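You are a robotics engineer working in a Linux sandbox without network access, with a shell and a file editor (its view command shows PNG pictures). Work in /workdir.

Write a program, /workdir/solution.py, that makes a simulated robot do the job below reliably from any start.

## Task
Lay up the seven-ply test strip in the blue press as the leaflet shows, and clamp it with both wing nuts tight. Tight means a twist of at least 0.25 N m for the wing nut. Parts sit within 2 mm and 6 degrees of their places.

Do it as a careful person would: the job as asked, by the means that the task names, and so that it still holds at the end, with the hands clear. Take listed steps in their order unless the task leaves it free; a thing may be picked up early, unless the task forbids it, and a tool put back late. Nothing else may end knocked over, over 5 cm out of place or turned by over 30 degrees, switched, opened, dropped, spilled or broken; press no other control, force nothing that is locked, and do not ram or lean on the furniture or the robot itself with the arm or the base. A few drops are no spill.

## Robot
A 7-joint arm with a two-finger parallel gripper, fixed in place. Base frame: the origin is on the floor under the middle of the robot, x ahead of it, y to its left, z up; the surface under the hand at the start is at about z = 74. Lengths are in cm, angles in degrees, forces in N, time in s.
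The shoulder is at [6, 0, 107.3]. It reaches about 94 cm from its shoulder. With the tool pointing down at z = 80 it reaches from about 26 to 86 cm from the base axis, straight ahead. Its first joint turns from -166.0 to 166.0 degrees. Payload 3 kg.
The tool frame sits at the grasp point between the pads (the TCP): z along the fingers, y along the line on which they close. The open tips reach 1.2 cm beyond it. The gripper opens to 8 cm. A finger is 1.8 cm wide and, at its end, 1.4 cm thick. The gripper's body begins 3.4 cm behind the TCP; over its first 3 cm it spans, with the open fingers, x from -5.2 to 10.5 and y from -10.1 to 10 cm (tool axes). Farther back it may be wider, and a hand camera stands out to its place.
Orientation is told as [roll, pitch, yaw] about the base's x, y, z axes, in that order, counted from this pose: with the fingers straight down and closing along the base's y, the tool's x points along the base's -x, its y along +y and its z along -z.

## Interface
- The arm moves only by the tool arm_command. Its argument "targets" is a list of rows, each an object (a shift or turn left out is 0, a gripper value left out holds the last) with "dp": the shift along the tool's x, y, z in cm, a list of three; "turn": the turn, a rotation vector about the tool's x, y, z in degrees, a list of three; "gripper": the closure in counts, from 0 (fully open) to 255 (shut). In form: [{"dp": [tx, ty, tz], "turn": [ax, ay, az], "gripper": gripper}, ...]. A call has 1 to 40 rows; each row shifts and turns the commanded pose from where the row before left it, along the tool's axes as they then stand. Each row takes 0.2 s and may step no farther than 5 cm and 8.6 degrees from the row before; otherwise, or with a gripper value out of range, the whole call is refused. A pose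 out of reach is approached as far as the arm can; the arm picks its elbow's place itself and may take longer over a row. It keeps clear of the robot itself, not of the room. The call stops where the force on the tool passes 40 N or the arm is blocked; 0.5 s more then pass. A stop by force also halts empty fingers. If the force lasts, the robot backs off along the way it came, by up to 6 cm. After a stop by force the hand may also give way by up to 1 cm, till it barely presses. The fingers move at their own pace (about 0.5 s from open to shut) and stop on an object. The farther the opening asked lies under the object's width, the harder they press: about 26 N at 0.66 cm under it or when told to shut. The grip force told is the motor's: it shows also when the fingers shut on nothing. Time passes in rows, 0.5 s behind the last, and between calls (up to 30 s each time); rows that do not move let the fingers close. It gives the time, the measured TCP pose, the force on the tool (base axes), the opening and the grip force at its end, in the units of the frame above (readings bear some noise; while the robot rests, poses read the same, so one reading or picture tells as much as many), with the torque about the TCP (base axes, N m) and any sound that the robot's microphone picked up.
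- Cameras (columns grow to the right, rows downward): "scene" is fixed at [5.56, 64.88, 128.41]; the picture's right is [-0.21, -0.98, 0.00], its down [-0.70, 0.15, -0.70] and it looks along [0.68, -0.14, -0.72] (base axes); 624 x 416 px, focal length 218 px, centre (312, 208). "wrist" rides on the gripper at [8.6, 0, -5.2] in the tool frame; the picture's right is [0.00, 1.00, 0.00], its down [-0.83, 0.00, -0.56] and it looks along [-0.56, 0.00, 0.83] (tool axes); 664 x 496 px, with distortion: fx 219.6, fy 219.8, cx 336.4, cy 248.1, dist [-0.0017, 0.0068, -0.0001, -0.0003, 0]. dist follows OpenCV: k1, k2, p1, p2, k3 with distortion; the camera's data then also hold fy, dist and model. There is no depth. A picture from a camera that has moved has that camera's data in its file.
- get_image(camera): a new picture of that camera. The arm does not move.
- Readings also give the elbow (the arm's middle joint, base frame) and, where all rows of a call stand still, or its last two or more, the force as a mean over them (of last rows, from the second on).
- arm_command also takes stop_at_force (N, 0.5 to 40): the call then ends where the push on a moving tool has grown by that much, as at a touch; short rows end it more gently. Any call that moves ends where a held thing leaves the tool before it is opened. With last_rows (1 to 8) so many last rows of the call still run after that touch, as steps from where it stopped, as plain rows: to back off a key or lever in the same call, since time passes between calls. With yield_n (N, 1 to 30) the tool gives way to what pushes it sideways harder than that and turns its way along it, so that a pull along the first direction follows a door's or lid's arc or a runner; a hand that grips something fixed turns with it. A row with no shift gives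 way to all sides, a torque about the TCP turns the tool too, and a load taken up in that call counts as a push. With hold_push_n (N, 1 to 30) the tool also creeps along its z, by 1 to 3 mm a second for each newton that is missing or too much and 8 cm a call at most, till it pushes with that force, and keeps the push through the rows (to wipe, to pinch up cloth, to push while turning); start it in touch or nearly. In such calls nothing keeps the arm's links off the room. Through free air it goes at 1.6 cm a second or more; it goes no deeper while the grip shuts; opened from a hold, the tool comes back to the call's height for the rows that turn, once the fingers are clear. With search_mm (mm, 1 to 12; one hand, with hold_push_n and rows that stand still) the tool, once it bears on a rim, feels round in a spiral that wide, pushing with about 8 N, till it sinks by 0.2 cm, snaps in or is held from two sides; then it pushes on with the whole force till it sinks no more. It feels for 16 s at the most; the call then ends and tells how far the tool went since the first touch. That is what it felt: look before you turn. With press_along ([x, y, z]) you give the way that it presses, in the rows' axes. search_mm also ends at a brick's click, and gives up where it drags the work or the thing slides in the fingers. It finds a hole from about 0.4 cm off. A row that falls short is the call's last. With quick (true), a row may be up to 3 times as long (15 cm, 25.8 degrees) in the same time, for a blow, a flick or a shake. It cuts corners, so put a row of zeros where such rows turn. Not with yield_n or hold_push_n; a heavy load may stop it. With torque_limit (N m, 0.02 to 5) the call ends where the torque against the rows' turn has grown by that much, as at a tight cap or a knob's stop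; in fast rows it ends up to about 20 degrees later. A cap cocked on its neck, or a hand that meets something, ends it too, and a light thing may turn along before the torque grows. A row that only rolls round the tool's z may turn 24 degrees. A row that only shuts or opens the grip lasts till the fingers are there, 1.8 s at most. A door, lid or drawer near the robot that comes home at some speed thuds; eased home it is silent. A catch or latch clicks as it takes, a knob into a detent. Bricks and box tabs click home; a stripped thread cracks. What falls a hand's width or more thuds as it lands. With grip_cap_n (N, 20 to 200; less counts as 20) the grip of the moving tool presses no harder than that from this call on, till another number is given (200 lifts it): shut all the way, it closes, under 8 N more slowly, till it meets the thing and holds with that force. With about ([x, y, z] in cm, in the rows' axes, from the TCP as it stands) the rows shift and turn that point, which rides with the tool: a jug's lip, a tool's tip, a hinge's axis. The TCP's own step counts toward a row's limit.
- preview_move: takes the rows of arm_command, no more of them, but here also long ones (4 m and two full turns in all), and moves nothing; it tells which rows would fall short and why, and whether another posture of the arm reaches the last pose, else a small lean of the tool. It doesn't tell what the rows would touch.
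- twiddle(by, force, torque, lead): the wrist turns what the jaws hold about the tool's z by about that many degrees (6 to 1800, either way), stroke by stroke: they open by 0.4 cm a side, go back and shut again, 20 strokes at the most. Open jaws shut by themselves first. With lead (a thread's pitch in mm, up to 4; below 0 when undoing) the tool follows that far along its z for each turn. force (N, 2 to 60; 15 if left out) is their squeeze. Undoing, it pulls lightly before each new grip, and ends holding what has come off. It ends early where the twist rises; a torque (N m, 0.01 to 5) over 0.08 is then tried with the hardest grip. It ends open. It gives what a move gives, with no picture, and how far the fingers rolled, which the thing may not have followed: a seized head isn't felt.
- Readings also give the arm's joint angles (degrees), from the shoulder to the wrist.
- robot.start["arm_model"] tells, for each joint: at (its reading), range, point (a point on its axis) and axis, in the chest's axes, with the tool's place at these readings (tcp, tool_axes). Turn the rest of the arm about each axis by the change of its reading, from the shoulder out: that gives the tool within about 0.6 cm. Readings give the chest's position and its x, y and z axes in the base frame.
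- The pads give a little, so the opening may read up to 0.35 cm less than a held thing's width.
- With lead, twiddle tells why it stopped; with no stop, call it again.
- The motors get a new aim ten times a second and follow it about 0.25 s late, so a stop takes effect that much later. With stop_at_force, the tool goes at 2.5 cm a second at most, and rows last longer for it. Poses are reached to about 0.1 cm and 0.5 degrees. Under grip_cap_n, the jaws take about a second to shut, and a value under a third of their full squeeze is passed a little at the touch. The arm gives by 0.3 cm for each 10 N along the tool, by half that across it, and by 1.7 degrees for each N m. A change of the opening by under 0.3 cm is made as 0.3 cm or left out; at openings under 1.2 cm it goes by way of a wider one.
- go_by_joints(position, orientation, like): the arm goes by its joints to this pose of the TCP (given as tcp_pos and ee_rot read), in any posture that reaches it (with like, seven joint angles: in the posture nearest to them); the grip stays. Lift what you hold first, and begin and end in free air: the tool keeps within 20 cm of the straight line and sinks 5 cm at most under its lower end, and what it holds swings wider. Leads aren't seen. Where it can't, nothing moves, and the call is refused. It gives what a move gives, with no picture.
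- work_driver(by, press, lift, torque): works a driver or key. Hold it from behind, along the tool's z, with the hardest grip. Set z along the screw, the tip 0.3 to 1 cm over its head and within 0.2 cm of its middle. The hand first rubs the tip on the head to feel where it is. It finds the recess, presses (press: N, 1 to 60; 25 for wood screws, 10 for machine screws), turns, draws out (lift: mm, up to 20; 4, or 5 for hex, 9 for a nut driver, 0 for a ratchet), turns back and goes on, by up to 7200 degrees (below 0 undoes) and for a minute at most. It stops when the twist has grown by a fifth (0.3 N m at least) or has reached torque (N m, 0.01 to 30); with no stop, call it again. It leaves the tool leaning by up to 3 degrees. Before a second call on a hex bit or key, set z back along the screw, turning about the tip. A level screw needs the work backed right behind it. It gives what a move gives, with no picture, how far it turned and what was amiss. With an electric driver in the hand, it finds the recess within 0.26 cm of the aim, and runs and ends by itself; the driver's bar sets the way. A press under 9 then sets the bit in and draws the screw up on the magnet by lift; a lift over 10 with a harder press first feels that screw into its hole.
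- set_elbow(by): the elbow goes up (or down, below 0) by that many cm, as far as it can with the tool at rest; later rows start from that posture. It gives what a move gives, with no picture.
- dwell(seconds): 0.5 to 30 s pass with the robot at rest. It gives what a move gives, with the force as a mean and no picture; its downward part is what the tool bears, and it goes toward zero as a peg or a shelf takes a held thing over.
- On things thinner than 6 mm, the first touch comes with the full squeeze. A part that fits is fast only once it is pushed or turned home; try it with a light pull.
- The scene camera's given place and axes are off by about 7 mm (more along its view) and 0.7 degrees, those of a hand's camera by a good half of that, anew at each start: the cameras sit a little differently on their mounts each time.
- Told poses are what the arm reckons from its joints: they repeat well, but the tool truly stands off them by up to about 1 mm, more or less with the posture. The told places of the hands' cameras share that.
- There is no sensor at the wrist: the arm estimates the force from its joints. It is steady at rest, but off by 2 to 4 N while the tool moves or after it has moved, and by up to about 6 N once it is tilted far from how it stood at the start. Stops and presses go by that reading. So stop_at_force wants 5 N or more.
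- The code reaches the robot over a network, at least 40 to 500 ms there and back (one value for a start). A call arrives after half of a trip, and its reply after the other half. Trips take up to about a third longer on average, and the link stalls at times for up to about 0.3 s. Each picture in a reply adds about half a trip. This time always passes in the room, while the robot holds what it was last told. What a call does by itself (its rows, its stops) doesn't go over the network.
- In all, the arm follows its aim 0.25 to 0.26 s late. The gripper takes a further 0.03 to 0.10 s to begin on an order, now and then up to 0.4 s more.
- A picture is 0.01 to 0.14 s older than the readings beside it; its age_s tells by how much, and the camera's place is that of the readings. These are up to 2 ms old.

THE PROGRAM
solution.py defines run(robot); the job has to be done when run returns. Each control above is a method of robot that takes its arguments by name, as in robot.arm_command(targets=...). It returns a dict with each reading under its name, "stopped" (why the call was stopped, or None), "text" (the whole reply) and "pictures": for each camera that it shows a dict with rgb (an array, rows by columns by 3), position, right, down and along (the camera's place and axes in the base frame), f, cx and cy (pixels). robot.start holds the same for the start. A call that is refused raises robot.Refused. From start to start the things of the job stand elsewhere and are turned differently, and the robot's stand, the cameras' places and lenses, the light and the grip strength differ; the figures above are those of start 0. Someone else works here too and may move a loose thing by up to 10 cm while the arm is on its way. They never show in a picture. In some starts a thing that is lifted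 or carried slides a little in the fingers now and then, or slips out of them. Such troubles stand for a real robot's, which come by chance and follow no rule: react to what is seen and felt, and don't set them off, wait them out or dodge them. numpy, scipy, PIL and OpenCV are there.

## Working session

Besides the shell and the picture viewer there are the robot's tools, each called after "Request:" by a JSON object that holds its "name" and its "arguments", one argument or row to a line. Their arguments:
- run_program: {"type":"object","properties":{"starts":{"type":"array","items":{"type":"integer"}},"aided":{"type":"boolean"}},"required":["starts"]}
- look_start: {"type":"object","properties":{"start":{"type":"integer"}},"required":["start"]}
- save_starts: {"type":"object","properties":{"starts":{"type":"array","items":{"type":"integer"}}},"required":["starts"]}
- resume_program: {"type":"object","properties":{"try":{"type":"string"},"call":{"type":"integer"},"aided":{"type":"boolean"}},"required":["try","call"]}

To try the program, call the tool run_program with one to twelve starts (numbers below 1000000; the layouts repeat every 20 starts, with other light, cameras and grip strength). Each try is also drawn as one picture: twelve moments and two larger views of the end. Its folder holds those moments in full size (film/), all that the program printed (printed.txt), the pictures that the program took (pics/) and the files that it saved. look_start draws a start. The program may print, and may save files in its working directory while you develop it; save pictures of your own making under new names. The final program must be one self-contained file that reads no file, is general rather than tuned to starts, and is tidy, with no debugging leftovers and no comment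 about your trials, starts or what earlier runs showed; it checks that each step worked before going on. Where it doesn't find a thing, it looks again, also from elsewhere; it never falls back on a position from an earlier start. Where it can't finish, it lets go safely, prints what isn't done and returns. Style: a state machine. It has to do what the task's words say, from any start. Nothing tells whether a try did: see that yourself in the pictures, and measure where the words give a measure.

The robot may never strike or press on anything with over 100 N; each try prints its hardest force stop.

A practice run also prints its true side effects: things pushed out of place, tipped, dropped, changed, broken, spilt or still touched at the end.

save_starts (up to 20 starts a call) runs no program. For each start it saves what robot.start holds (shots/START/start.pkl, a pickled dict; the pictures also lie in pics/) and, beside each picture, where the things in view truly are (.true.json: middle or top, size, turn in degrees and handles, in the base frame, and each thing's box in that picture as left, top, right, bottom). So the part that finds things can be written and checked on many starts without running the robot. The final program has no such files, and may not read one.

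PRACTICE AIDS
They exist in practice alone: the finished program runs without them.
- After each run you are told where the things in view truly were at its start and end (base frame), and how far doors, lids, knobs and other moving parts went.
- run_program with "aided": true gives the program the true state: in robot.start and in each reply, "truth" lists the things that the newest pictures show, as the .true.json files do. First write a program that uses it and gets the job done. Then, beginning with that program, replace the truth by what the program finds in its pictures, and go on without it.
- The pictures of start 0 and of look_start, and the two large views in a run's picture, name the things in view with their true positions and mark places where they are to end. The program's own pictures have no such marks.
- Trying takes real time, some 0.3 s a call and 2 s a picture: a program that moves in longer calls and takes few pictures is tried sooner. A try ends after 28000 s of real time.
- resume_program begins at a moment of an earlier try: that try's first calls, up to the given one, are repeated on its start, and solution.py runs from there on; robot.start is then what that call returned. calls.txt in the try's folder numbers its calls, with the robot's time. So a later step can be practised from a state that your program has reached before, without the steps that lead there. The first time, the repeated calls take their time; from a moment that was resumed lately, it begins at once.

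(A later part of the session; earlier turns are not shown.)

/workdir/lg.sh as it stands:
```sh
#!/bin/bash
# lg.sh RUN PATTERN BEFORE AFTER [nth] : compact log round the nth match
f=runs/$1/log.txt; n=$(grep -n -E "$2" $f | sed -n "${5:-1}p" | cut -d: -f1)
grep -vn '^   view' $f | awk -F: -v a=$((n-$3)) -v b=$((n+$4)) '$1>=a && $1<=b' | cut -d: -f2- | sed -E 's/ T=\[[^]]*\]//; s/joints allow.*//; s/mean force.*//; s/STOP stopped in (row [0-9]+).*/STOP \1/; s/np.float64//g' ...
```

```bash
cd /workdir && W=170 ./lg.sh 024_start32 'TROUBLE' 16 46 1 | grep -v "go_ " | cut -c1-170; grep -h "passed its limit" runs/024_start37/log.txt | cut -c1-140; W=150 ./lg.sh 024_start37 'passed its limit' 6 2
```

```text
  in hand [ 0.08  0.02  0.11  0.   -0.   -0.  ] 0.84 
== start_thread [18 laid] after call 499 t=841 cpu=82
   #500 arm t=842 p=[55.26, 34.49, 85.56] r=[0.1, 0.1, -134.8] F=[0.3, 0.1, -1.2] w=5.33 g=30  
   #501 arm t=843 p=[55.26, 34.48, 85.56] r=[0.1, 0.1, -134.9] F=[0.5, -0.1, -2.1] w=5.33 g=30  
   #502 arm t=844 p=[55.24, 34.44, 85.59] r=[0.1, 0.1, -134.9] F=[0.8, 0.5, -1.9] w=5.33 g=30  
   #503 arm t=845 p=[55.22, 34.45, 85.59] r=[0.1, 0.1, -134.8] F=[1.0, 0.5, -2.5] w=5.33 g=30  
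   #504 arm t=846 p=[55.22, 34.45, 85.58] r=[0.1, 0.1, -134.8] F=[0.8, 0.4, -0.5] w=5.33 g=30  
   #505 arm t=847 p=[55.23, 34.45, 85.58] r=[0.1, 0.1, -134.8] F=[1.0, -0.2, -0.5] w=5.33 g=30  
   #506 arm t=850 p=[55.28, 34.38, 84.88] r=[0.1, 0.1, -134.9] F=[0.3, -0.6, 0.3] w=5.33 g=30 STOP row 9
  touch [-0.02  0.01  0.75 -0.2   0.1  -0.03]
   #507 arm t=858 p=[55.44, 34.38, 84.77] r=[0.0, 0.1, -44.8] F=[-1.0, -3.0, 4.0] w=5.33 g=30  
  first [-0.03  0.04  0.64 -0.16 -0.16 90.07]
   #508 arm t=861 p=[55.44, 34.38, 84.78] r=[0.0, 0.0, -44.8] F=[3.6, -0.4, -9.0] w=5.33 g=30  
  TROUBLE the thread has not caught
== recover [18 laid] after call 508 t=861 cpu=82
   #509 dwe t=862 p=[55.44, 34.38, 84.78] r=[0.0, 0.0, -44.8] F=[3.6, -0.4, -9.1] w=5.33 g=30  
   #510 arm t=863 p=[55.32, 34.46, 85.81] r=[-0.1, 0.1, -44.7] F=[1.0, 1.0, -1.3] w=5.33 g=30 STOP row 2
  TROUBLE the move was stopped: stopped in row 2: the force on the tool passed its limit at 40 N (the readings are from after the stop); the commanded pose is now the mea
== recover [18 laid] after call 510 t=863 cpu=82
   #511 dwe t=864 p=[55.32, 34.46, 85.81] r=[-0.1, 0.1, -44.7] F=[0.7, 1.0, -0.3] w=5.33 g=30  
   #512 arm t=866 p=[55.35, 34.48, 86.97] r=[0.1, 0.0, -44.7] F=[-0.6, -2.0, 9.0] w=3.44 g=1 STOP row 2
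  TROUBLE the move was stopped: stopped in row 2: the force on the tool passed its limit at 40 N (the readings are from after the stop); the commanded pose is now the mea
== recover [18 laid] after call 512 t=866 cpu=82
   #513 dwe t=867 p=[55.31, 34.5, 86.52] r=[-0.2, -0.1, -44.7] F=[1.1, 0.1, -0.6] w=0.00 g=22  
   #514 arm t=868 p=[55.3, 34.49, 87.13] r=[-0.2, -0.1, -44.7] F=[0.2, 0.5, -1.4] w=0.00 g=21  
== search [18 laid] after call 514 t=868 cpu=82
   #515 arm t=869 p=[55.3, 34.49, 87.11] r=[-0.2, -0.1, -44.7] F=[0.3, 0.5, -1.4] w=8.00 g=0  
  spot wing nut 0.47 0.83 [34.73 54.83 82.7   4.84 11.47 77.24]
  spot wing nut 0.41 0.23 [60.8  32.87 74.08  9.32 -2.69 61.53]
  spot wing nut 0.41 0.18 [  58.08   39.43   76.18   49.09 -150.41  -28.22]
  spot wing nut 0.40 0.24 [51.63 37.66 75.37 -9.77 17.66 64.05]
  spot wing nut 0.39 0.25 [59.87 33.25 75.6  13.17 -1.75 60.67]
  spot wing nut 0.39 0.25 [ 52.43  36.94  77.11 -11.89  18.74  63.01]
  spot wing nut 0.38 0.25 [53.19 36.46 78.57 -9.23 16.8  63.68]
  spot wing nut 0.38 0.25 [ 55.76  36.83  80.19 -22.3    2.05 124.05]
  spot wing nut 0.57 0.22 [68.2  33.41 73.43  7.8  27.03 28.84]
  spot wing nut 0.46 0.30 [63.45 33.98 76.91  0.61 17.29 36.43]
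  spot wing nut 0.45 0.27 [64.12 33.41 76.26  8.36 29.75 30.46]
  spot wing nut 0.44 0.90 [55.35 34.51 83.12 -0.18  0.5  45.01]
  spot wing nut 0.41 0.47 [56.11 34.81 82.3  10.71 13.28 27.65]
  spot wing nut 0.39 0.41 [ 64.01  41.09  76.46 142.89  17.86 -12.3 ]
  spot wing nut 0.38 0.35 [ 57.13  38.57  76.02 142.35  53.36  -2.94]
   #464 arm t=794 p=[27.31, -12.49, 75.52] r=[0.0, 32.1, 131.0] F=[-0.7, -0.1, 0.5] T=[0.12, 0.43, 0.07] w=6.89 g=0 STOP stopped in row 9: t
  locate [  28.48  -13.8    74.85   37.72 -102.63 -103.3 ] 0.858137729041325 
   #462 arm t=791 p=[27.3, -12.49, 79.01] r=[-0.1, 32.3, 131.0] F=[-0.6, 0.1, 1.4] w=6.89 g=0  
  locate [  28.45  -13.78   74.8    37.71 -102.62 -103.33] 0.8768595590218504 
== grasp [17 laid] after call 463 t=791 cpu=113
   #464 arm t=794 p=[27.31, -12.49, 75.52] r=[0.0, 32.1, 131.0] F=[-0.7, -0.1, 0.5] w=6.89 g=0 STOP row 9
   #465 arm t=795 p=[27.32, -12.49, 75.5] r=[0.0, 32.1, 131.0] F=[-0.7, -0.2, 0.5] w=5.29 g=40  
   #466 arm t=797 p=[32.51, -15.56, 87.64] r=[0.0, 32.1, 130.9] F=[-1.6, -0.6, 0.6] w=5.29 g=39  
```

```bash
cd /workdir && for d in runs/022_start* runs/024_start*; do echo -n "$(basename $d | cut -c5-):$(grep -m1 '^  sound' $d/log.txt | cut -c9-)/$(grep '^  sound' $d/log.txt | tail -n +2 | awk '{s+=$2;n++}END{printf "%.2f",s/n}') "; done; echo; W=150 ./lg.sh 024_start30 'in the way' 8 1;  W=150 ./lg.sh 024_start35 'in the way' 12 1; W=150 ./lg.sh 024_start35 'the nut is not' 14 12 | grep -v go_
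```

```text
start0:0.03/-0.03 start1:0.05/-0.02 start14:0.03/-0.02 start16:0.06/-0.04 start17:0.02/-0.02 start18:0.04/-0.02 start19:0.04/-0.04 start3:0.04/-0.03 start4:0.03/-0.01 start5:-0.01/-0.02 start6:0.07/-0.03 start9:0.1/-0.02 start22:0.02/-0.03 start27:0.05/-0.02 start28:0.02/-0.02 start29:0.04/0.02 start30:0.22/-0.05 start31:0.08/-0.02 start32:0.03/-0.03 start33:0.04/-0.03 start35:0.04/-0.02 start36:0.09/-0.01 start37:0.04/-0.02 start38:0.03/-0.01 
  locate [ 38.    37.84  77.03   0.05  -0.09 134.87] 0.9818181818181818 [(12, 1.0), (40, 1.0), (12, 1.0), (40, 1.0), (22, 0.91)]
   #358 arm t=610 p=[41.18, 34.58, 80.61] r=[-0.1, 0.0, 134.9] F=[0.9, -2.8, 1.4] w=5.45 g=0  
  locate [ 37.98  37.85  77.04  -0.12  -0.27 134.85] 0.9764705882352942 [(12, 1.0), (75, 1.0), (12, 1.0), (74, 1.0), (34, 0.88)]
== grasp [14 laid] after call 359 t=610 cpu=58
   #360 arm t=612 p=[41.26, 34.63, 78.34] r=[0.1, 0.0, 134.8] F=[2.0, 2.0, 2.2] w=5.45 g=0 STOP row 6
  TROUBLE something is in the way of the fingers
== recover [14 laid] after call 360 t=612 cpu=58
== approach [14 laid] after call 383 t=640 cpu=73
   #384 go_ t=643 p=[36.78, 34.32, 87.57] r=[-0.2, -0.1, 133.9] F=[-1.7, 2.1, 0.2] w=2.62 g=0  
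   #385 arm t=644 p=[36.89, 34.3, 87.58] r=[-0.2, -0.1, 133.9] F=[-2.0, 1.8, 0.2] w=5.43 g=0  
  locate [ 33.69  37.59  76.99   0.36  -0.2  133.67] 0.9521428571428572 [(12, 0.83), (40, 0.97), (12, 1.0), (40, 1.0), (21, 0.95)]
   #387 arm t=646 p=[36.86, 34.29, 80.62] r=[-0.2, -0.1, 133.9] F=[-1.6, 2.0, -0.4] w=5.43 g=0  
  locate [ 33.7   37.57  76.95   0.5   -0.69 133.64] 0.677056277056277 [(12, 0.83), (77, 0.52), (12, 1.0), (77, 0.53), (32, 0.5)]
== grasp [14 laid] after call 388 t=646 cpu=73
   #389 arm t=648 p=[36.93, 34.21, 78.24] r=[0.0, -0.1, 133.9] F=[-1.7, 2.5, 0.4] w=5.43 g=0 STOP row 6
  TROUBLE something is in the way of the fingers
== recover [14 laid] after call 389 t=648 cpu=73
  spot wing nut 0.15 0.82 [26.65 33.47 74.08  0.35 -2.16 79.36]
== choose [18 laid] after call 561 t=931 cpu=129
== examine [18 laid] after call 561 t=931 cpu=129
   #562 arm t=938 p=[26.47, 33.45, 91.98] r=[-0.1, 0.0, -51.5] F=[-1.2, 1.7, -1.6] w=8.00 g=0  
  nut [ 35.06  53.67  77.43  36.67   5.53 104.31] tilt 31.992573564051305 [35.62 53.38 78.45] 0.264684691137762
  TROUBLE the nut is not where it was
== recover [18 laid] after call 568 t=946 cpu=130
   #569 dwe t=949 p=[39.6, 58.04, 86.47] r=[7.4, 6.5, 110.4] F=[-1.7, 0.7, 1.4] w=8.00 g=0  
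   #570 arm t=950 p=[39.59, 57.98, 87.62] r=[7.4, 6.5, 110.4] F=[-1.3, 1.4, 1.4] w=8.00 g=0  
== search [18 laid] after call 570 t=950 cpu=130
   #571 arm t=950 p=[39.58, 57.99, 87.62] r=[7.4, 6.5, 110.4] F=[-1.0, 1.5, 1.4] w=8.00 g=0  
```

```bash
cd /workdir && W=150 ./lg.sh 024_start30 'in the way' 0 40 | grep -E "spot|locate|grip " | head -5;  W=150 ./lg.sh 024_start35 'in the way' 0 40 | grep -E "spot|locate|grip " | head -5; echo; grep -E "TROUBLE|  nut |spot wing nut 0... 0.[6-9]|^== (park|start_thread|tick_off \[1[78])" runs/024_start35/log.txt | sed -n '/left the/,$p' | cut -c1-130 | head -40
```

```text
  spot clamp beam 0.38 0.97 [ 30.96  42.04  77.    -0.05  -0.64 135.38]
  spot clamp beam 0.37 0.25 [ 35.69  36.44  80.34  10.93  23.57 133.97]
  spot clamp beam 0.37 0.34 [ 32.88  40.15  77.     0.04  -0.78 135.41]
  spot clamp beam 0.36 0.18 [ 33.23  40.    77.1   18.79   0.86 130.13]
  spot clamp beam 0.36 0.97 [ 30.96  42.04  77.    -0.05  -0.61 135.37]
  spot clamp beam 0.60 0.97 [ 37.14  30.32  77.04   0.92   2.56 133.73]
  spot clamp beam 0.58 0.97 [ 37.13  30.32  77.04   0.81   2.33 133.73]
  spot clamp beam 0.41 0.21 [ 33.46  34.91  79.28  22.72  51.47 125.47]
  spot clamp beam 0.39 0.34 [ 31.53  36.18  77.04   1.32   3.74 133.68]
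  spot clamp beam 0.36 0.97 [ 37.14  30.32  77.04   0.84   2.39 133.73]

  TROUBLE the move was stopped: stopped in row 8: the held thing left the tool; the commanded pose is now the measured one
  nut [ 20.74  36.37  74.93  63.15 -75.34 -76.67] tilt 88.59320517851138 [19.56 36.57 74.96] 0.9132429455925763
== park [17 laid] after call 482 t=803 cpu=112
  nut [26.74 33.62 74.03  0.73  0.14 79.67] tilt 0.6857552838750571 [26.75 33.61 75.23] 0.8471044421154015
== start_thread [17 laid] after call 504 t=835 cpu=114
== tick_off [17 laid] after call 510 t=851 cpu=114
  nut [22.2  84.78 74.94 88.12 22.01 21.64] tilt 90.10745616184464 [22.76 83.72 74.94] 0.9192814744371126
== park [18 laid] after call 533 t=891 cpu=120
  nut [26.6  33.56 73.96  0.98  0.48 79.24] tilt 1.0028827992192366 [26.61 33.55 75.16] 0.8492029868412578
  TROUBLE the move was stopped: stopped in row 4: the held thing left the tool; the commanded pose is now the measured one
  spot wing nut 0.25 0.68 [  39.18   53.63   76.76   -9.92 -149.03  -83.81]
  spot wing nut 0.24 0.88 [  37.07   52.02   79.25   -6.59 -142.59  -84.79]
  spot wing nut 0.22 0.95 [  37.07   51.77   79.43    1.03 -124.91  -90.32]
  spot wing nut 0.19 0.95 [  35.83   50.85   80.93    4.1  -120.51  -87.44]
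  spot wing nut 0.19 0.82 [26.63 33.46 74.1  -0.43 -0.99 79.02]
  spot wing nut 0.17 0.82 [26.63 33.45 74.11 -0.64 -0.67 78.94]
  spot wing nut 0.17 0.92 [  34.06   49.87   82.8     0.41 -135.32  -87.16]
  spot wing nut 0.15 0.82 [26.65 33.47 74.08  0.35 -2.16 79.36]
  nut [ 35.06  53.67  77.43  36.67   5.53 104.31] tilt 31.992573564051305 [35.62 53.38 78.45] 0.264684691137762
  TROUBLE the nut is not where it was
  spot wing nut 0.36 0.66 [32.23 50.45 83.39  3.69  1.46 73.17]
  spot wing nut 0.45 0.96 [32.2  50.42 83.19 75.14 49.68 47.38]
  spot wing nut 0.43 0.97 [31.5  50.84 84.08 76.25 50.26 49.57]
  spot wing nut 0.39 0.75 [31.12 51.04 84.69 80.83 57.59 47.38]
  spot wing nut 0.36 0.83 [31.19 51.02 84.65 82.12 58.7  44.5 ]
  spot wing nut 0.33 0.71 [ 33.06  29.87  77.76 -28.44  -9.7   48.11]
  spot wing nut 0.23 0.61 [ 37.87  28.71  80.83  59.   -73.13 -61.81]
  spot wing nut 0.23 0.61 [ 37.02  28.27  79.75  -8.14  25.27 108.16]
  nut [  31.26   29.71   81.22  -87.47 -145.12  -41.36] tilt 152.01437750418617 [31.44 30.24 80.16] 0.12498873691150231
  TROUBLE the nut is not where it was
  spot wing nut 0.39 0.79 [32.3  50.53 83.29  1.94  0.11 73.85]
  spot wing nut 0.37 0.81 [32.27 50.58 83.24  1.85  0.99 74.96]
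  spot wing nut 0.31 0.88 [32.3  50.54 83.24  4.01  4.78 79.4 ]
  spot wing nut 0.24 0.82 [26.6  33.47 74.04  1.23  2.01 79.38]
  spot wing nut 0.23 0.81 [32.32 50.44 83.29  0.73  1.35 76.72]
  spot wing nut 0.22 0.82 [26.6  33.47 74.05  1.26  1.74 79.44]
  spot wing nut 0.20 0.81 [26.6  33.47 74.04  1.1   1.88 79.5 ]
  spot wing nut 0.17 0.82 [26.56 33.48 74.    1.71  2.8  79.57]
  nut [26.57 33.44 74.03  0.97  0.61 78.94] tilt 1.056821043673585 [26.59 33.43 75.23] 0.842594700640233
== start_thread [18 laid] after call 623 t=1047 cpu=160
```

```bash
cd /workdir && wc -l src/*.py && cat src/a_head.py && cat t5.py
```

```text
  158 src/a_head.py
  378 src/b_vision.py
  223 src/c_arm.py
  149 src/d_bench.py
  247 src/e_plan.py
  636 src/f_job.py
   71 src/z_debug.py
 1862 total
"""Lay up a seven-ply test strip in the press and clamp it with two wing nuts.

Lengths are in cm, angles in degrees, and poses are 4 x 4 matrices in the base frame.
"""
from collections import namedtuple
from contextlib import suppress
from copy import copy
from functools import lru_cache
from itertools import product

import cv2
import numpy as np
from scipy.spatial.transform import Rotation

# ---------------------------------------------------------------- the things of the job

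TABLE = 74.0

# size: length, width, thickness.  top: usual height of the top face over the bench.
# tint and spread: log brightness, log red/green and log green/blue against the bench.
Kind = namedtuple('Kind', 'name count size top tint spread')
PRESS = Kind('press', 1, (37.0, 10.0, 1.8), 1.8, (-0.5, -0.27, -0.34), (1.2, 0.24, 0.24))
FACE = Kind('face veneer', 2, (21.0, 5.2, 0.3), 2.1, (-0.4, 0.58, 0.25), (0.9, 0.16, 0.16))
CORE = Kind('core veneer', 2, (21.0, 5.2, 0.3), 2.1, (0.15, 0.24, 0.48), (0.7, 0.11, 0.16))
BAND = Kind('crossband', 9, (7.0, 5.2, 0.35), 2.15, (0.6, 0.08, 0.19), (0.55, 0.11, 0.14))
PLATE = Kind('pressure plate', 1, (21.0, 5.2, 1.0), 1.0, (0.55, 0.0, -0.03), (0.8, 0.09, 0.11))
BEAM = Kind('clamp beam', 1, (32.0, 4.0, 3.0), 3.0, (-0.4, 0.38, 0.33), (0.8, 0.11, 0.15))
BOARD = Kind('nut board', 1, (24.0, 6.0, 0.8), 0.8, (-0.55, 0.28, 0.26), (0.8, 0.14, 0.18))
WASHER = Kind('washer', 2, (2.8, 2.8, 0.4), 2.0, (0.2, 0.01, -0.01), (0.9, 0.11, 0.14))
NUT = Kind('wing nut', 2, (5.4, 2.0, 2.6), 1.0, (0.0, 0.28, 1.0), (1.3, 0.22, 0.42))
LEAFLET = Kind('leaflet', 1, (42.0, 29.0, 0.3), 0.0, (0.65, 0.04, 0.06), (0.45, 0.1, 0.13))
BLOCKS = (PRESS, FACE, CORE, BAND, PLATE, BEAM, BOARD)

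STUD_X, STUD_TOP, PITCH = 13.8, 7.6, 0.15
GUIDES_X, GUIDE_Y, GUIDE_TOP = (3.5, 9.8), 3.08, 3.05
HUB_RADIUS, HUB_HEIGHT, WING_THICKNESS, NUT_SPAN = 0.98, 1.17, 0.4, 5.3
WING = ((0.9, 0.08), (2.6, 1.17), (2.67, 2.13), (2.36, 2.5), (1.8, 2.5), (0.72, 1.17))
LEAFLET_SLOPE, LEAFLET_FOOT = 60.0, 0.45

# ---------------------------------------------------------------- geometry

DOWN = np.diag([-1.0, 1.0, -1.0, 1.0])
inv = np.linalg.inv
norm = np.linalg.norm


def shift(x=0.0, y=0.0, z=0.0):
    pose = np.eye(4)
    pose[:3, 3] = x, y, z
    return pose


def turn(x=0.0, y=0.0, z=0.0):
    """The rotation by a rotation vector."""
    pose = np.eye(4)
    pose[:3, :3] = cv2.Rodrigues(np.radians([x, y, z]))[0]
    return pose


def tool_turn(roll=0.0, pitch=0.0, yaw=0.0):
    """The tool's axes for an orientation as the robot tells it."""
    return turn(z=yaw) @ turn(y=pitch) @ turn(x=roll) @ DOWN


def twist_of(pose):
    return np.r_[pose[:3, 3], Rotation.from_matrix(pose[:3, :3]).as_rotvec(degrees=True)]


def pose_of(twist):
    return shift(*twist[:3]) @ turn(*twist[3:])


def apply(pose, points):
    return np.asarray(points, float) @ pose[:3, :3].T + pose[:3, 3]


def heading(vector):
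    return np.degrees(np.arctan2(vector[1], vector[0]))


def tilt(pose):
    return np.degrees(np.arccos(np.clip(pose[2, 2], -1, 1)))


def apart(pose, other):
    """The level distance between two poses."""
    return norm(pose[:2, 3] - other[:2, 3])


def circle(count):
    angles = np.arange(count) * 2 * np.pi / count
    return np.c_[np.cos(angles), np.sin(angles), np.zeros(count)]


def lattice(xs, ys, zs):
    return np.array(list(product(xs, ys, zs)), float)


def level(pose, height):
    """The pose laid flat at a height."""
    return shift(*pose[:2, 3], height) @ turn(z=heading(pose[:3, 0]))


def screwed(pose, stud, angle):
    """The pose carried down a stud's thread by an angle."""
    return stud @ shift(z=-PITCH * angle / 360) @ turn(z=-angle) @ inv(stud) @ pose


def differs(pose, other, distance, angle):
    twist = twist_of(inv(pose) @ other)
    return norm(twist[:3]) > distance or norm(twist[3:]) > angle


def solids(kind):
    """A thing's convex pieces, as point sets in its own frame."""
    if kind is NUT:
        ring = circle(16) * HUB_RADIUS
        wing = np.array([(x, y * WING_THICKNESS / 2, z) for x, z in WING for y in (-1, 1)])
        return np.vstack([ring, ring + (0, 0, HUB_HEIGHT)]), wing, wing * (-1, 1, 1)
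    rim = outline(kind)[0][::2] * (1, 1, 0)
    return np.vstack([rim, rim - (0, 0, kind.size[2])]),


@lru_cache(None)
def outline(kind):
    """Points on the edges of the top face, their outward normals, and the side that each lies on."""
    length, width, _ = kind.size
    edges, bevel = [], 0.15 * (kind in (PRESS, BEAM))
    for side, normal in enumerate(circle(4)):
        if kind is WASHER:
            edges += [(way * length / 2, way, side) for way in circle(40)[10 * side:10 * side + 10]]
        else:
            out, half = (width / 2, length / 2) if side % 2 else (length / 2, width / 2)
            edges += [(normal * out + np.cross((0, 0, along), normal) - (0, 0, bevel), normal, side)
                      for along in np.linspace(0.3 - half, half - 0.3, int(min(half * 6, 40)))]
    for x, radius in {BEAM: ((STUD_X, 0.575), (-STUD_X, 0.575)), WASHER: ((0, 0.53),)}.get(kind, ()):
        edges += [(way * radius + (x, 0, 0), -way, 4) for way in circle(16)]
    return tuple(np.array(column) for column in zip(*edges))


class Thing:
    """A nut's origin is the middle of its seat; that of all others the middle of the top face."""

    astray = examined = shifted = held = ends = False
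    tint = None

    def __init__(self, kind, pose, score=0.0):
        self.kind, self.pose = kind, pose
        self.score = self.weakest = score

    @property
    def middle(self):
        return apply(self.pose, (0, 0, 1.2 if self.kind is NUT else 0))

    @property
    def confirmed(self):
        return self.score > 0.6 and self.weakest > 0.25

from dv import *
import time,dv
for nm in ('024_start36','022_start4','022_start9','024_start29'):
    r=Run(nm)
    for n in [s[0] for s in r.S if s[1]=='drag'][:1]:
        j=r.job(n,'choose'); t=time.time(); L=[]; dv.log=lambda *a:L.append(a); st=j.choose().__name__; print(nm,n,st, j.part.kind.name, j.part.middle, j.slide, time.time()-t, L[-1])
        if st=='drag':
            T=j.planner.pressing(j.part,j.slide); q=j.arm.solve(T); print('  ',T[:3,3],T[:3,2], q, j.bench.obstacles().gap(j.arm.forearm(q),FOREARM))
        else: print('  ',twist_of(j.grip.hold@DOWN), j.bench.obstacles(j.part).grip_room(j.part.pose@j.grip.hold,j.grip.opening,j.grip.width))
```

```bash
cd /workdir && cat src/e_plan.py
```

```text
# ---------------------------------------------------------------- planning grips and ways

Step = namedtuple('Step', 'name kind x base')
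# hold: the tool's pose in the part's frame.  width: what the shut fingers should then span.
Grip = namedtuple('Grip', 'hold opening width')
LEANS = (0, -8, 8, -16, 16, -24, 24, -32, 32, 40, 48)


def recipe():
    """The leaflet's steps: each part's place along the press and the height that it rests on."""
    steps, base = [], 0.0
    for ply, kind in enumerate((FACE, BAND, CORE, BAND, CORE, BAND, FACE, PLATE, BEAM, WASHER, NUT), 1):
        places = {BAND: (7.06, 0.06, -7.06), WASHER: (STUD_X, -STUD_X), NUT: (STUD_X, -STUD_X)}.get(kind, (0.0,))
        for number, x in enumerate(places, 1):
            name = kind.name + (' %d' % number) * (len(places) > 1) + (' of ply %d' % ply) * (ply <= 7)
            steps.append(Step(name, kind, x, base))
        base += kind.size[2]
    return steps


# Where along its length a part may be held, best first: the heavy ones would pivot if held far from their middle.
OFFSETS = {BAND: (0, 0.8, -0.8, 1.6, -1.6, 2.4, -2.4), WASHER: (0,), PLATE: (-1.5, 0, 1.3, -2.8, 2.8),
           BEAM: (-4.6, -3, -5.6, -1.5, 0, 1.5, 3, 5)}
OFFSETS[FACE] = OFFSETS[CORE] = (-1.5, 0, 1.3, 5.6, 6.6, -5.6, 7.6, -7.6, 3.5, -3.5, 9.2, -9.2)


def edge_grips(part):
    """Ways to take a flat part by its edges, each with its cost."""
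    kind = part.kind
    length, width, thickness = kind.size
    depths = {PLATE: (0.85, 0.6, 0.38), BEAM: (1.9, 1.1)}.get(kind, thickness + np.array([0.55, 0.2, -0.08]))
    ways = [(0, yaw, width) for yaw in range(0, 360, 20 if kind is WASHER else 180)]
    ways += [(2, yaw, length) for yaw in (90, 270) if kind is BAND]
    for (cost, yaw, span), pitch, roll in product(ways, LEANS[:-1], (0, -6, 6, -12, 12)):
        lean = tool_turn(roll, pitch)
        reach = tip_depth(lean) - span / 2 * abs(np.tan(np.radians(roll)))
        for (rank, offset), (shallow, depth), spare in product(enumerate(OFFSETS[kind]), enumerate(depths), (1.4, 0.7)):
            if span + spare <= 8 and (span == width or abs(offset) < 2) and not (roll and depth < 0.35):
                yield (cost + 0.5 * rank + 1.2 * shallow + (spare < 1) + 0.1 * abs(pitch) + 0.5 * abs(roll),
                       Grip(turn(z=yaw) @ shift(offset, 0, reach - depth) @ lean, span + spare, span))


def nut_grips(nut):
    """Ways to take a wing nut: by its wing tips, by its hub or by one wing."""
    if tilt(nut.pose) < 20:
        for (cost, yaw, width), flip, pitch in product(((0, 90, NUT_SPAN), (1, 0, 2 * HUB_RADIUS)), (0, 180), LEANS[:7]):
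            yield cost + 0.1 * abs(pitch), Grip(shift(z=1.6) @ tool_turn(0, pitch, yaw + flip), width + 1.4, width)
        return
    ways = [(0.0, (0, 0, 1.7), (1, 0, 0), NUT_SPAN, (0, 10, -10, 20, -20)),
            (0.5, (0, 0, 0.75), (0, 0, 1), 1.4, (0, 12, -12, 24, -24))]
    ways += [(1.0, (side * 1.8, 0, 1.45), (0.67 * side, 0, -0.74), 1.4, (0, 10, -10)) for side in (1, -1)]
    hub, *wings = solids(NUT)
    skin = np.vstack([hub] + [np.linspace(wing, np.roll(wing, 2, 0), 8).reshape(-1, 3) for wing in wings])
    for cost, centre, closing, width, skews in ways:
        x, y, z = apply(nut.pose, centre)
        for skew, flip, pitch, extra, spare in product(skews, (90, 270), LEANS, (0, 0.4), (1.5, 0.9)):
            lean = tool_turn(0, pitch, heading(nut.pose[:3, :3] @ closing) + flip + skew)
            tool = shift(x, y, max(z - 0.87 + extra, TABLE + 0.08) + tip_depth(lean)) @ lean
            hold = inv(nut.pose) @ tool
            along, across, depth = apply(inv(hold), skin).T
            between = across[(abs(along) < 1.05) & (depth < 1.3)]
            if len(between) > 8:
                span, middle = np.ptp(between), (between.min() + between.max()) / 2
                yield (cost + 0.1 * abs(skew) + 0.02 * abs(pitch) + 3 * extra + (spare < 1) + 2 * max(span - width - 0.3, 0),
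                       Grip(hold @ shift(0, middle), span + spare, (span + width) / 2))


def letting_go(kind, goal, held):
    """The tool's pose for opening: the part just over its goal, the fingertips clear of what it rests on."""
    tool = goal @ inv(held)
    sole = apply(goal, np.vstack(solids(kind)))[:, 2].min()
    return shift(z=0.1 + max(0.0, sole - tool[2, 3] + tip_depth(tool, kind.size[1]))) @ tool


class Planner:
    """Chooses grips, places to put things down and ways that keep the hand clear."""

    def __init__(self, arm, bench):
        self.arm, self.bench = arm, bench

    def seat(self, step):
        """The pose in which the step's part is to end."""
        return self.bench.press.pose @ shift(step.x, 0, step.base + (0 if step.kind is NUT else step.kind.size[2]))

    def easiest(self, goals, part, grip, favourite=None):
        """The goal at which the hand has room and the arm is most at ease; None if there is none."""
        obstacles, options = self.bench.obstacles(part), []
        favourite = self.arm.joints[6] if favourite is None else favourite
        for goal in goals:
            tool = letting_go(part.kind, goal, inv(grip.hold))
            room = obstacles.room(tool, grip.width + 1.0, 0.45)
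            joints = self.arm.posture(tool, obstacles) if room > 0.12 else None
            if joints is not None:
                options.append(((abs(joints[6] - favourite) + abs(joints[4])) / 400 - min(room, 0.3), goal))
        return min(options, key=lambda option: option[0])[1] if options else None

    def seating(self, part, step, grip):
        """The pose in the press to which the part can be brought with this grip; else None."""
        fingers, closing = grip.hold[:3, 2], grip.hold[:3, 1]
        if part.kind is not step.kind or abs(closing[2]) > 0.13 or part.kind is NUT and fingers[2] > -0.985:
            return None
        flips = range(0, 360, 30 if part.kind in (WASHER, NUT) else 180)
        return self.easiest([self.seat(step) @ turn(z=flip) for flip in flips], part, grip,
                            -185 if part.kind is NUT else None)

    @staticmethod
    def resting(nut, grip):
        """How a nut so held can be set on the bench: upright enough to stand, else flat on its hub, else as it is."""
        axis = np.cross(grip.hold[:3, 2], (0, 0, -1))
        poses = [turn(*(slant * axis / (norm(axis) + 1e-9))) for slant in range(0, 23, 2)]
        poses += [turn(x=np.copysign(90, -grip.hold[1, 2])), shift(*-nut.pose[:3, 3]) @ nut.pose]
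        for pose in poses:
            pose = shift(z=TABLE - apply(pose, np.vstack(solids(NUT)))[:, 2].min()) @ pose
            if Obstacles().grip_room(pose @ grip.hold, grip.opening, grip.width) > 0.12:
                break
        return pose

    def racking(self, part, grip):
        """A pose for a flat part on a vacant place of its rack; None if there is none."""
        others, kind = self.bench.obstacles(part), part.kind
        homes = [shift(z=kind.size[2] - home.kind.size[2]) @ home.pose for home in self.bench.homes
                 if home.kind.size[:2] == kind.size[:2] and (home.pose[2, 3] > TABLE + 1.5 or kind is BEAM)]
        homes = [home for home in homes if others.gap(apply(shift(z=0.25) @ home, solids(kind)[0])) > 0.05]
        flips = range(0, 360, 30 if kind is WASHER else 180)
        return self.easiest([home @ turn(z=flip) for home, flip in product(homes, flips)], part, grip)

    def parking(self, part, grip, skip=0):
        """A pose aside for the part; a nut goes on the bare bench, if it must lie then so that it can be stood up."""
        if part.kind is not NUT:
            return self.racking(part, grip)
        pose, obstacles = self.resting(part, grip), self.bench.obstacles(part)
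        righting = [other for cost, other in nut_grips(Thing(NUT, pose))
                    if tilt(pose) > 30 and cost < 1 and other.hold[2, 2] < -0.5]

        def rightable(goal):
            return any(obstacles.grip_room(goal @ hold, opening, width) > 0.3
                       and self.arm.posture(goal @ hold, obstacles) is not None for hold, opening, width in righting)

        for fussy, (x, y, _) in product((True, False), self.bench.free_places(part)[skip:]):
            goals = [shift(x, y) @ turn(z=yaw) @ pose for yaw in range(0, 360, 20)]
            goal = self.easiest(filter(rightable, goals) if fussy else goals, part, grip, -45)
            if goal is not None:
                return goal
        return None

    def sequel(self, part, step, grip):
        """The cost of what follows a grip: nothing if the part can go straight to its seat."""
        if self.seating(part, step, grip) is not None:
            return 0
        slant = tilt(self.resting(part, grip)) if part.kind is NUT else 90
        return 5 + slant / 6 if slant < 30 else 11 + max(slant - 95, 0) / 5

    def best_grip(self, part, step, spoilt=(), margin=-0.15):
        """The cheapest grip that has room and is unlike those that failed; None if there is none."""
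        obstacles = self.bench.obstacles(part)
        best, least = None, np.inf
        floor = 5 * (part.kind is not step.kind or part.kind is NUT and tilt(part.pose) > 20)
        for cost, grip in sorted((nut_grips if part.kind is NUT else edge_grips)(part), key=lambda option: option[0]):
            if cost + floor >= least:
                break
            tool = part.pose @ grip.hold
            room = obstacles.grip_room(tool, grip.opening, grip.width)
            cost += 6 * max(0.5 - room, 0) + 40 * max(0.05 - room, 0)
            cost += 2 * sum(not differs(tool, other, 0.7, 7) for other in spoilt)
            joints = self.arm.posture(tool, obstacles) if room > margin and cost + floor < least else None
            if joints is not None:
                cost += abs(joints[6] + 45) / 600
                cost += self.sequel(part, step, grip) if cost + floor < least else np.inf
                if cost < least:
                    best, least = grip, cost
        log('grip', part.kind.name, round(least, 2), best and (twist_of(part.pose @ best.hold @ DOWN), best.opening))  #D
        return best

    def pressing(self, part, slide):
        """A pose in which a fingertip's corner can bear on a flat part all through a slide; None if there is none."""
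        obstacles, options, way = self.bench.obstacles(part), [], slide / norm(slide)
        extent = min(np.array(part.kind.size[:2]) / 2 / (abs(way @ part.pose[:3, :2]) + 1e-9))
        aheads = np.arange(0, max(extent - 1 - norm(slide), 0.1), 2.2)
        for ahead, pitch, yaw, spin in product(aheads, (8, 18, 28, 40), range(0, 360, 30), range(45, 360, 90)):
            lean = tool_turn(0, pitch, yaw) @ turn(z=spin)
            corners = apply(lean, lattice((-0.9, 0.9), (-1.4, 1.4), [1.2]))
            tool = shift(*(part.middle + ahead * way - corners[corners[:, 2].argmin()])) @ lean
            poses = [shift(*(share * slide)) @ tool for share in (0, 0.5, 1)]
            room = min(obstacles.room(pose, 0.0, 0.3) for pose in poses)
            if room > 0.3 and all(self.arm.posture(pose, obstacles) is not None for pose in poses):
                wrist = abs(self.arm.solve(tool)[6] + 45)
                options.append((ahead / 12 + pitch / 40 - min(room, 1.0) + wrist / 400, tool))
        return min(options, key=lambda option: option[0])[1] if options else None

    def sliding(self, part, step):
        """The shortest slide after which a flat part that lies too far off or hemmed in can be taken; else None."""
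        obstacles, pose = self.bench.obstacles(part), part.pose
        sole = apply(shift(z=0.15 - part.kind.size[2]) @ pose, outline(part.kind)[0] * (1, 1, 0))
        on_rack = sole[:, 2].min() > TABLE + 0.6
        for distance, way in product((1.2, 2.5, 4.5, 7, 10), circle(4 if on_rack else 12)):
            slide = pose[:3, :3] @ way * distance
            if (on_rack and abs(way[1]) * distance > 1.3
                    or min(obstacles.gap(sole + share * slide) for share in (0.3, 0.6, 1)) < 0.03):
                continue
            part.pose = shift(*slide) @ pose
            grip = self.best_grip(part, step, margin=0.25)
            part.pose = pose
            if grip and self.pressing(part, slide) is not None:
                return slide
        return None

    def route(self, start, goal, obstacles, load, depth=4):
        """Postures between which the arm can go by its joints without touching anything; None if none are found."""
        arm = self.arm

        def room(joints):
            tool = arm.forward(joints)[0]
            return min(obstacles.room(tool, arm.opening), obstacles.gap(apply(tool, load)),
                       obstacles.gap(arm.forearm(joints), FOREARM - 1))

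        count = int(abs(goal - start).max() / 6 + abs(goal - start)[0] / 2) + 2
        path = np.linspace(start, goal, count)
        places = np.array([arm.forward(joints)[0][:3, 3] for joints in path])
        lowest = places[[0, -1], 2].min()
        needed = min(1.2, min(room(start), room(goal)) - 0.15)
        sag, bow = lowest - places[:, 2].min(), norm(places[count // 2] - places[[0, -1]].mean(0))
        if sag < 3 and bow < 17 and all(room(joints) > needed for joints in path[1:-1]):
            return [goal]
        halfway = (start + goal) / 2
        middle = arm.forward(halfway)[0]
        outward = middle[:2, 3] - arm.shoulder[:2]
        for inward, up in ((0, 0), (0, 3), (-5, 2), (5, 2), (10, 3), (16, 5), (24, 8)) if depth else ():
            via = hover(shift(*(-inward * outward / norm(outward))) @ middle, max(lowest, CRUISE) + up)
            joints = arm.solve(via, halfway)
            if joints is not None and room(joints) > 3.5:
                first = self.route(start, joints, obstacles, load, depth - 1)
                second = first and self.route(joints, goal, obstacles, load, depth - 1)
                return second and first + second
        return None

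    def way(self, goal, obstacles, load):
        """A route from where the arm is, if need be one that begins and ends with a rise; None if there is none."""
        arm = self.arm
        route = self.route(arm.joints, goal, obstacles, load)
        for lift in (4, 9, 16):
            ends = [arm.solve(shift(z=lift) @ arm.forward(joints)[0], joints) for joints in (arm.joints, goal)]
            if not route and all(end is not None for end in ends):
                high = self.route(*ends, obstacles, load)
                route = high and ends[:1] + high + [goal]
        return route
```

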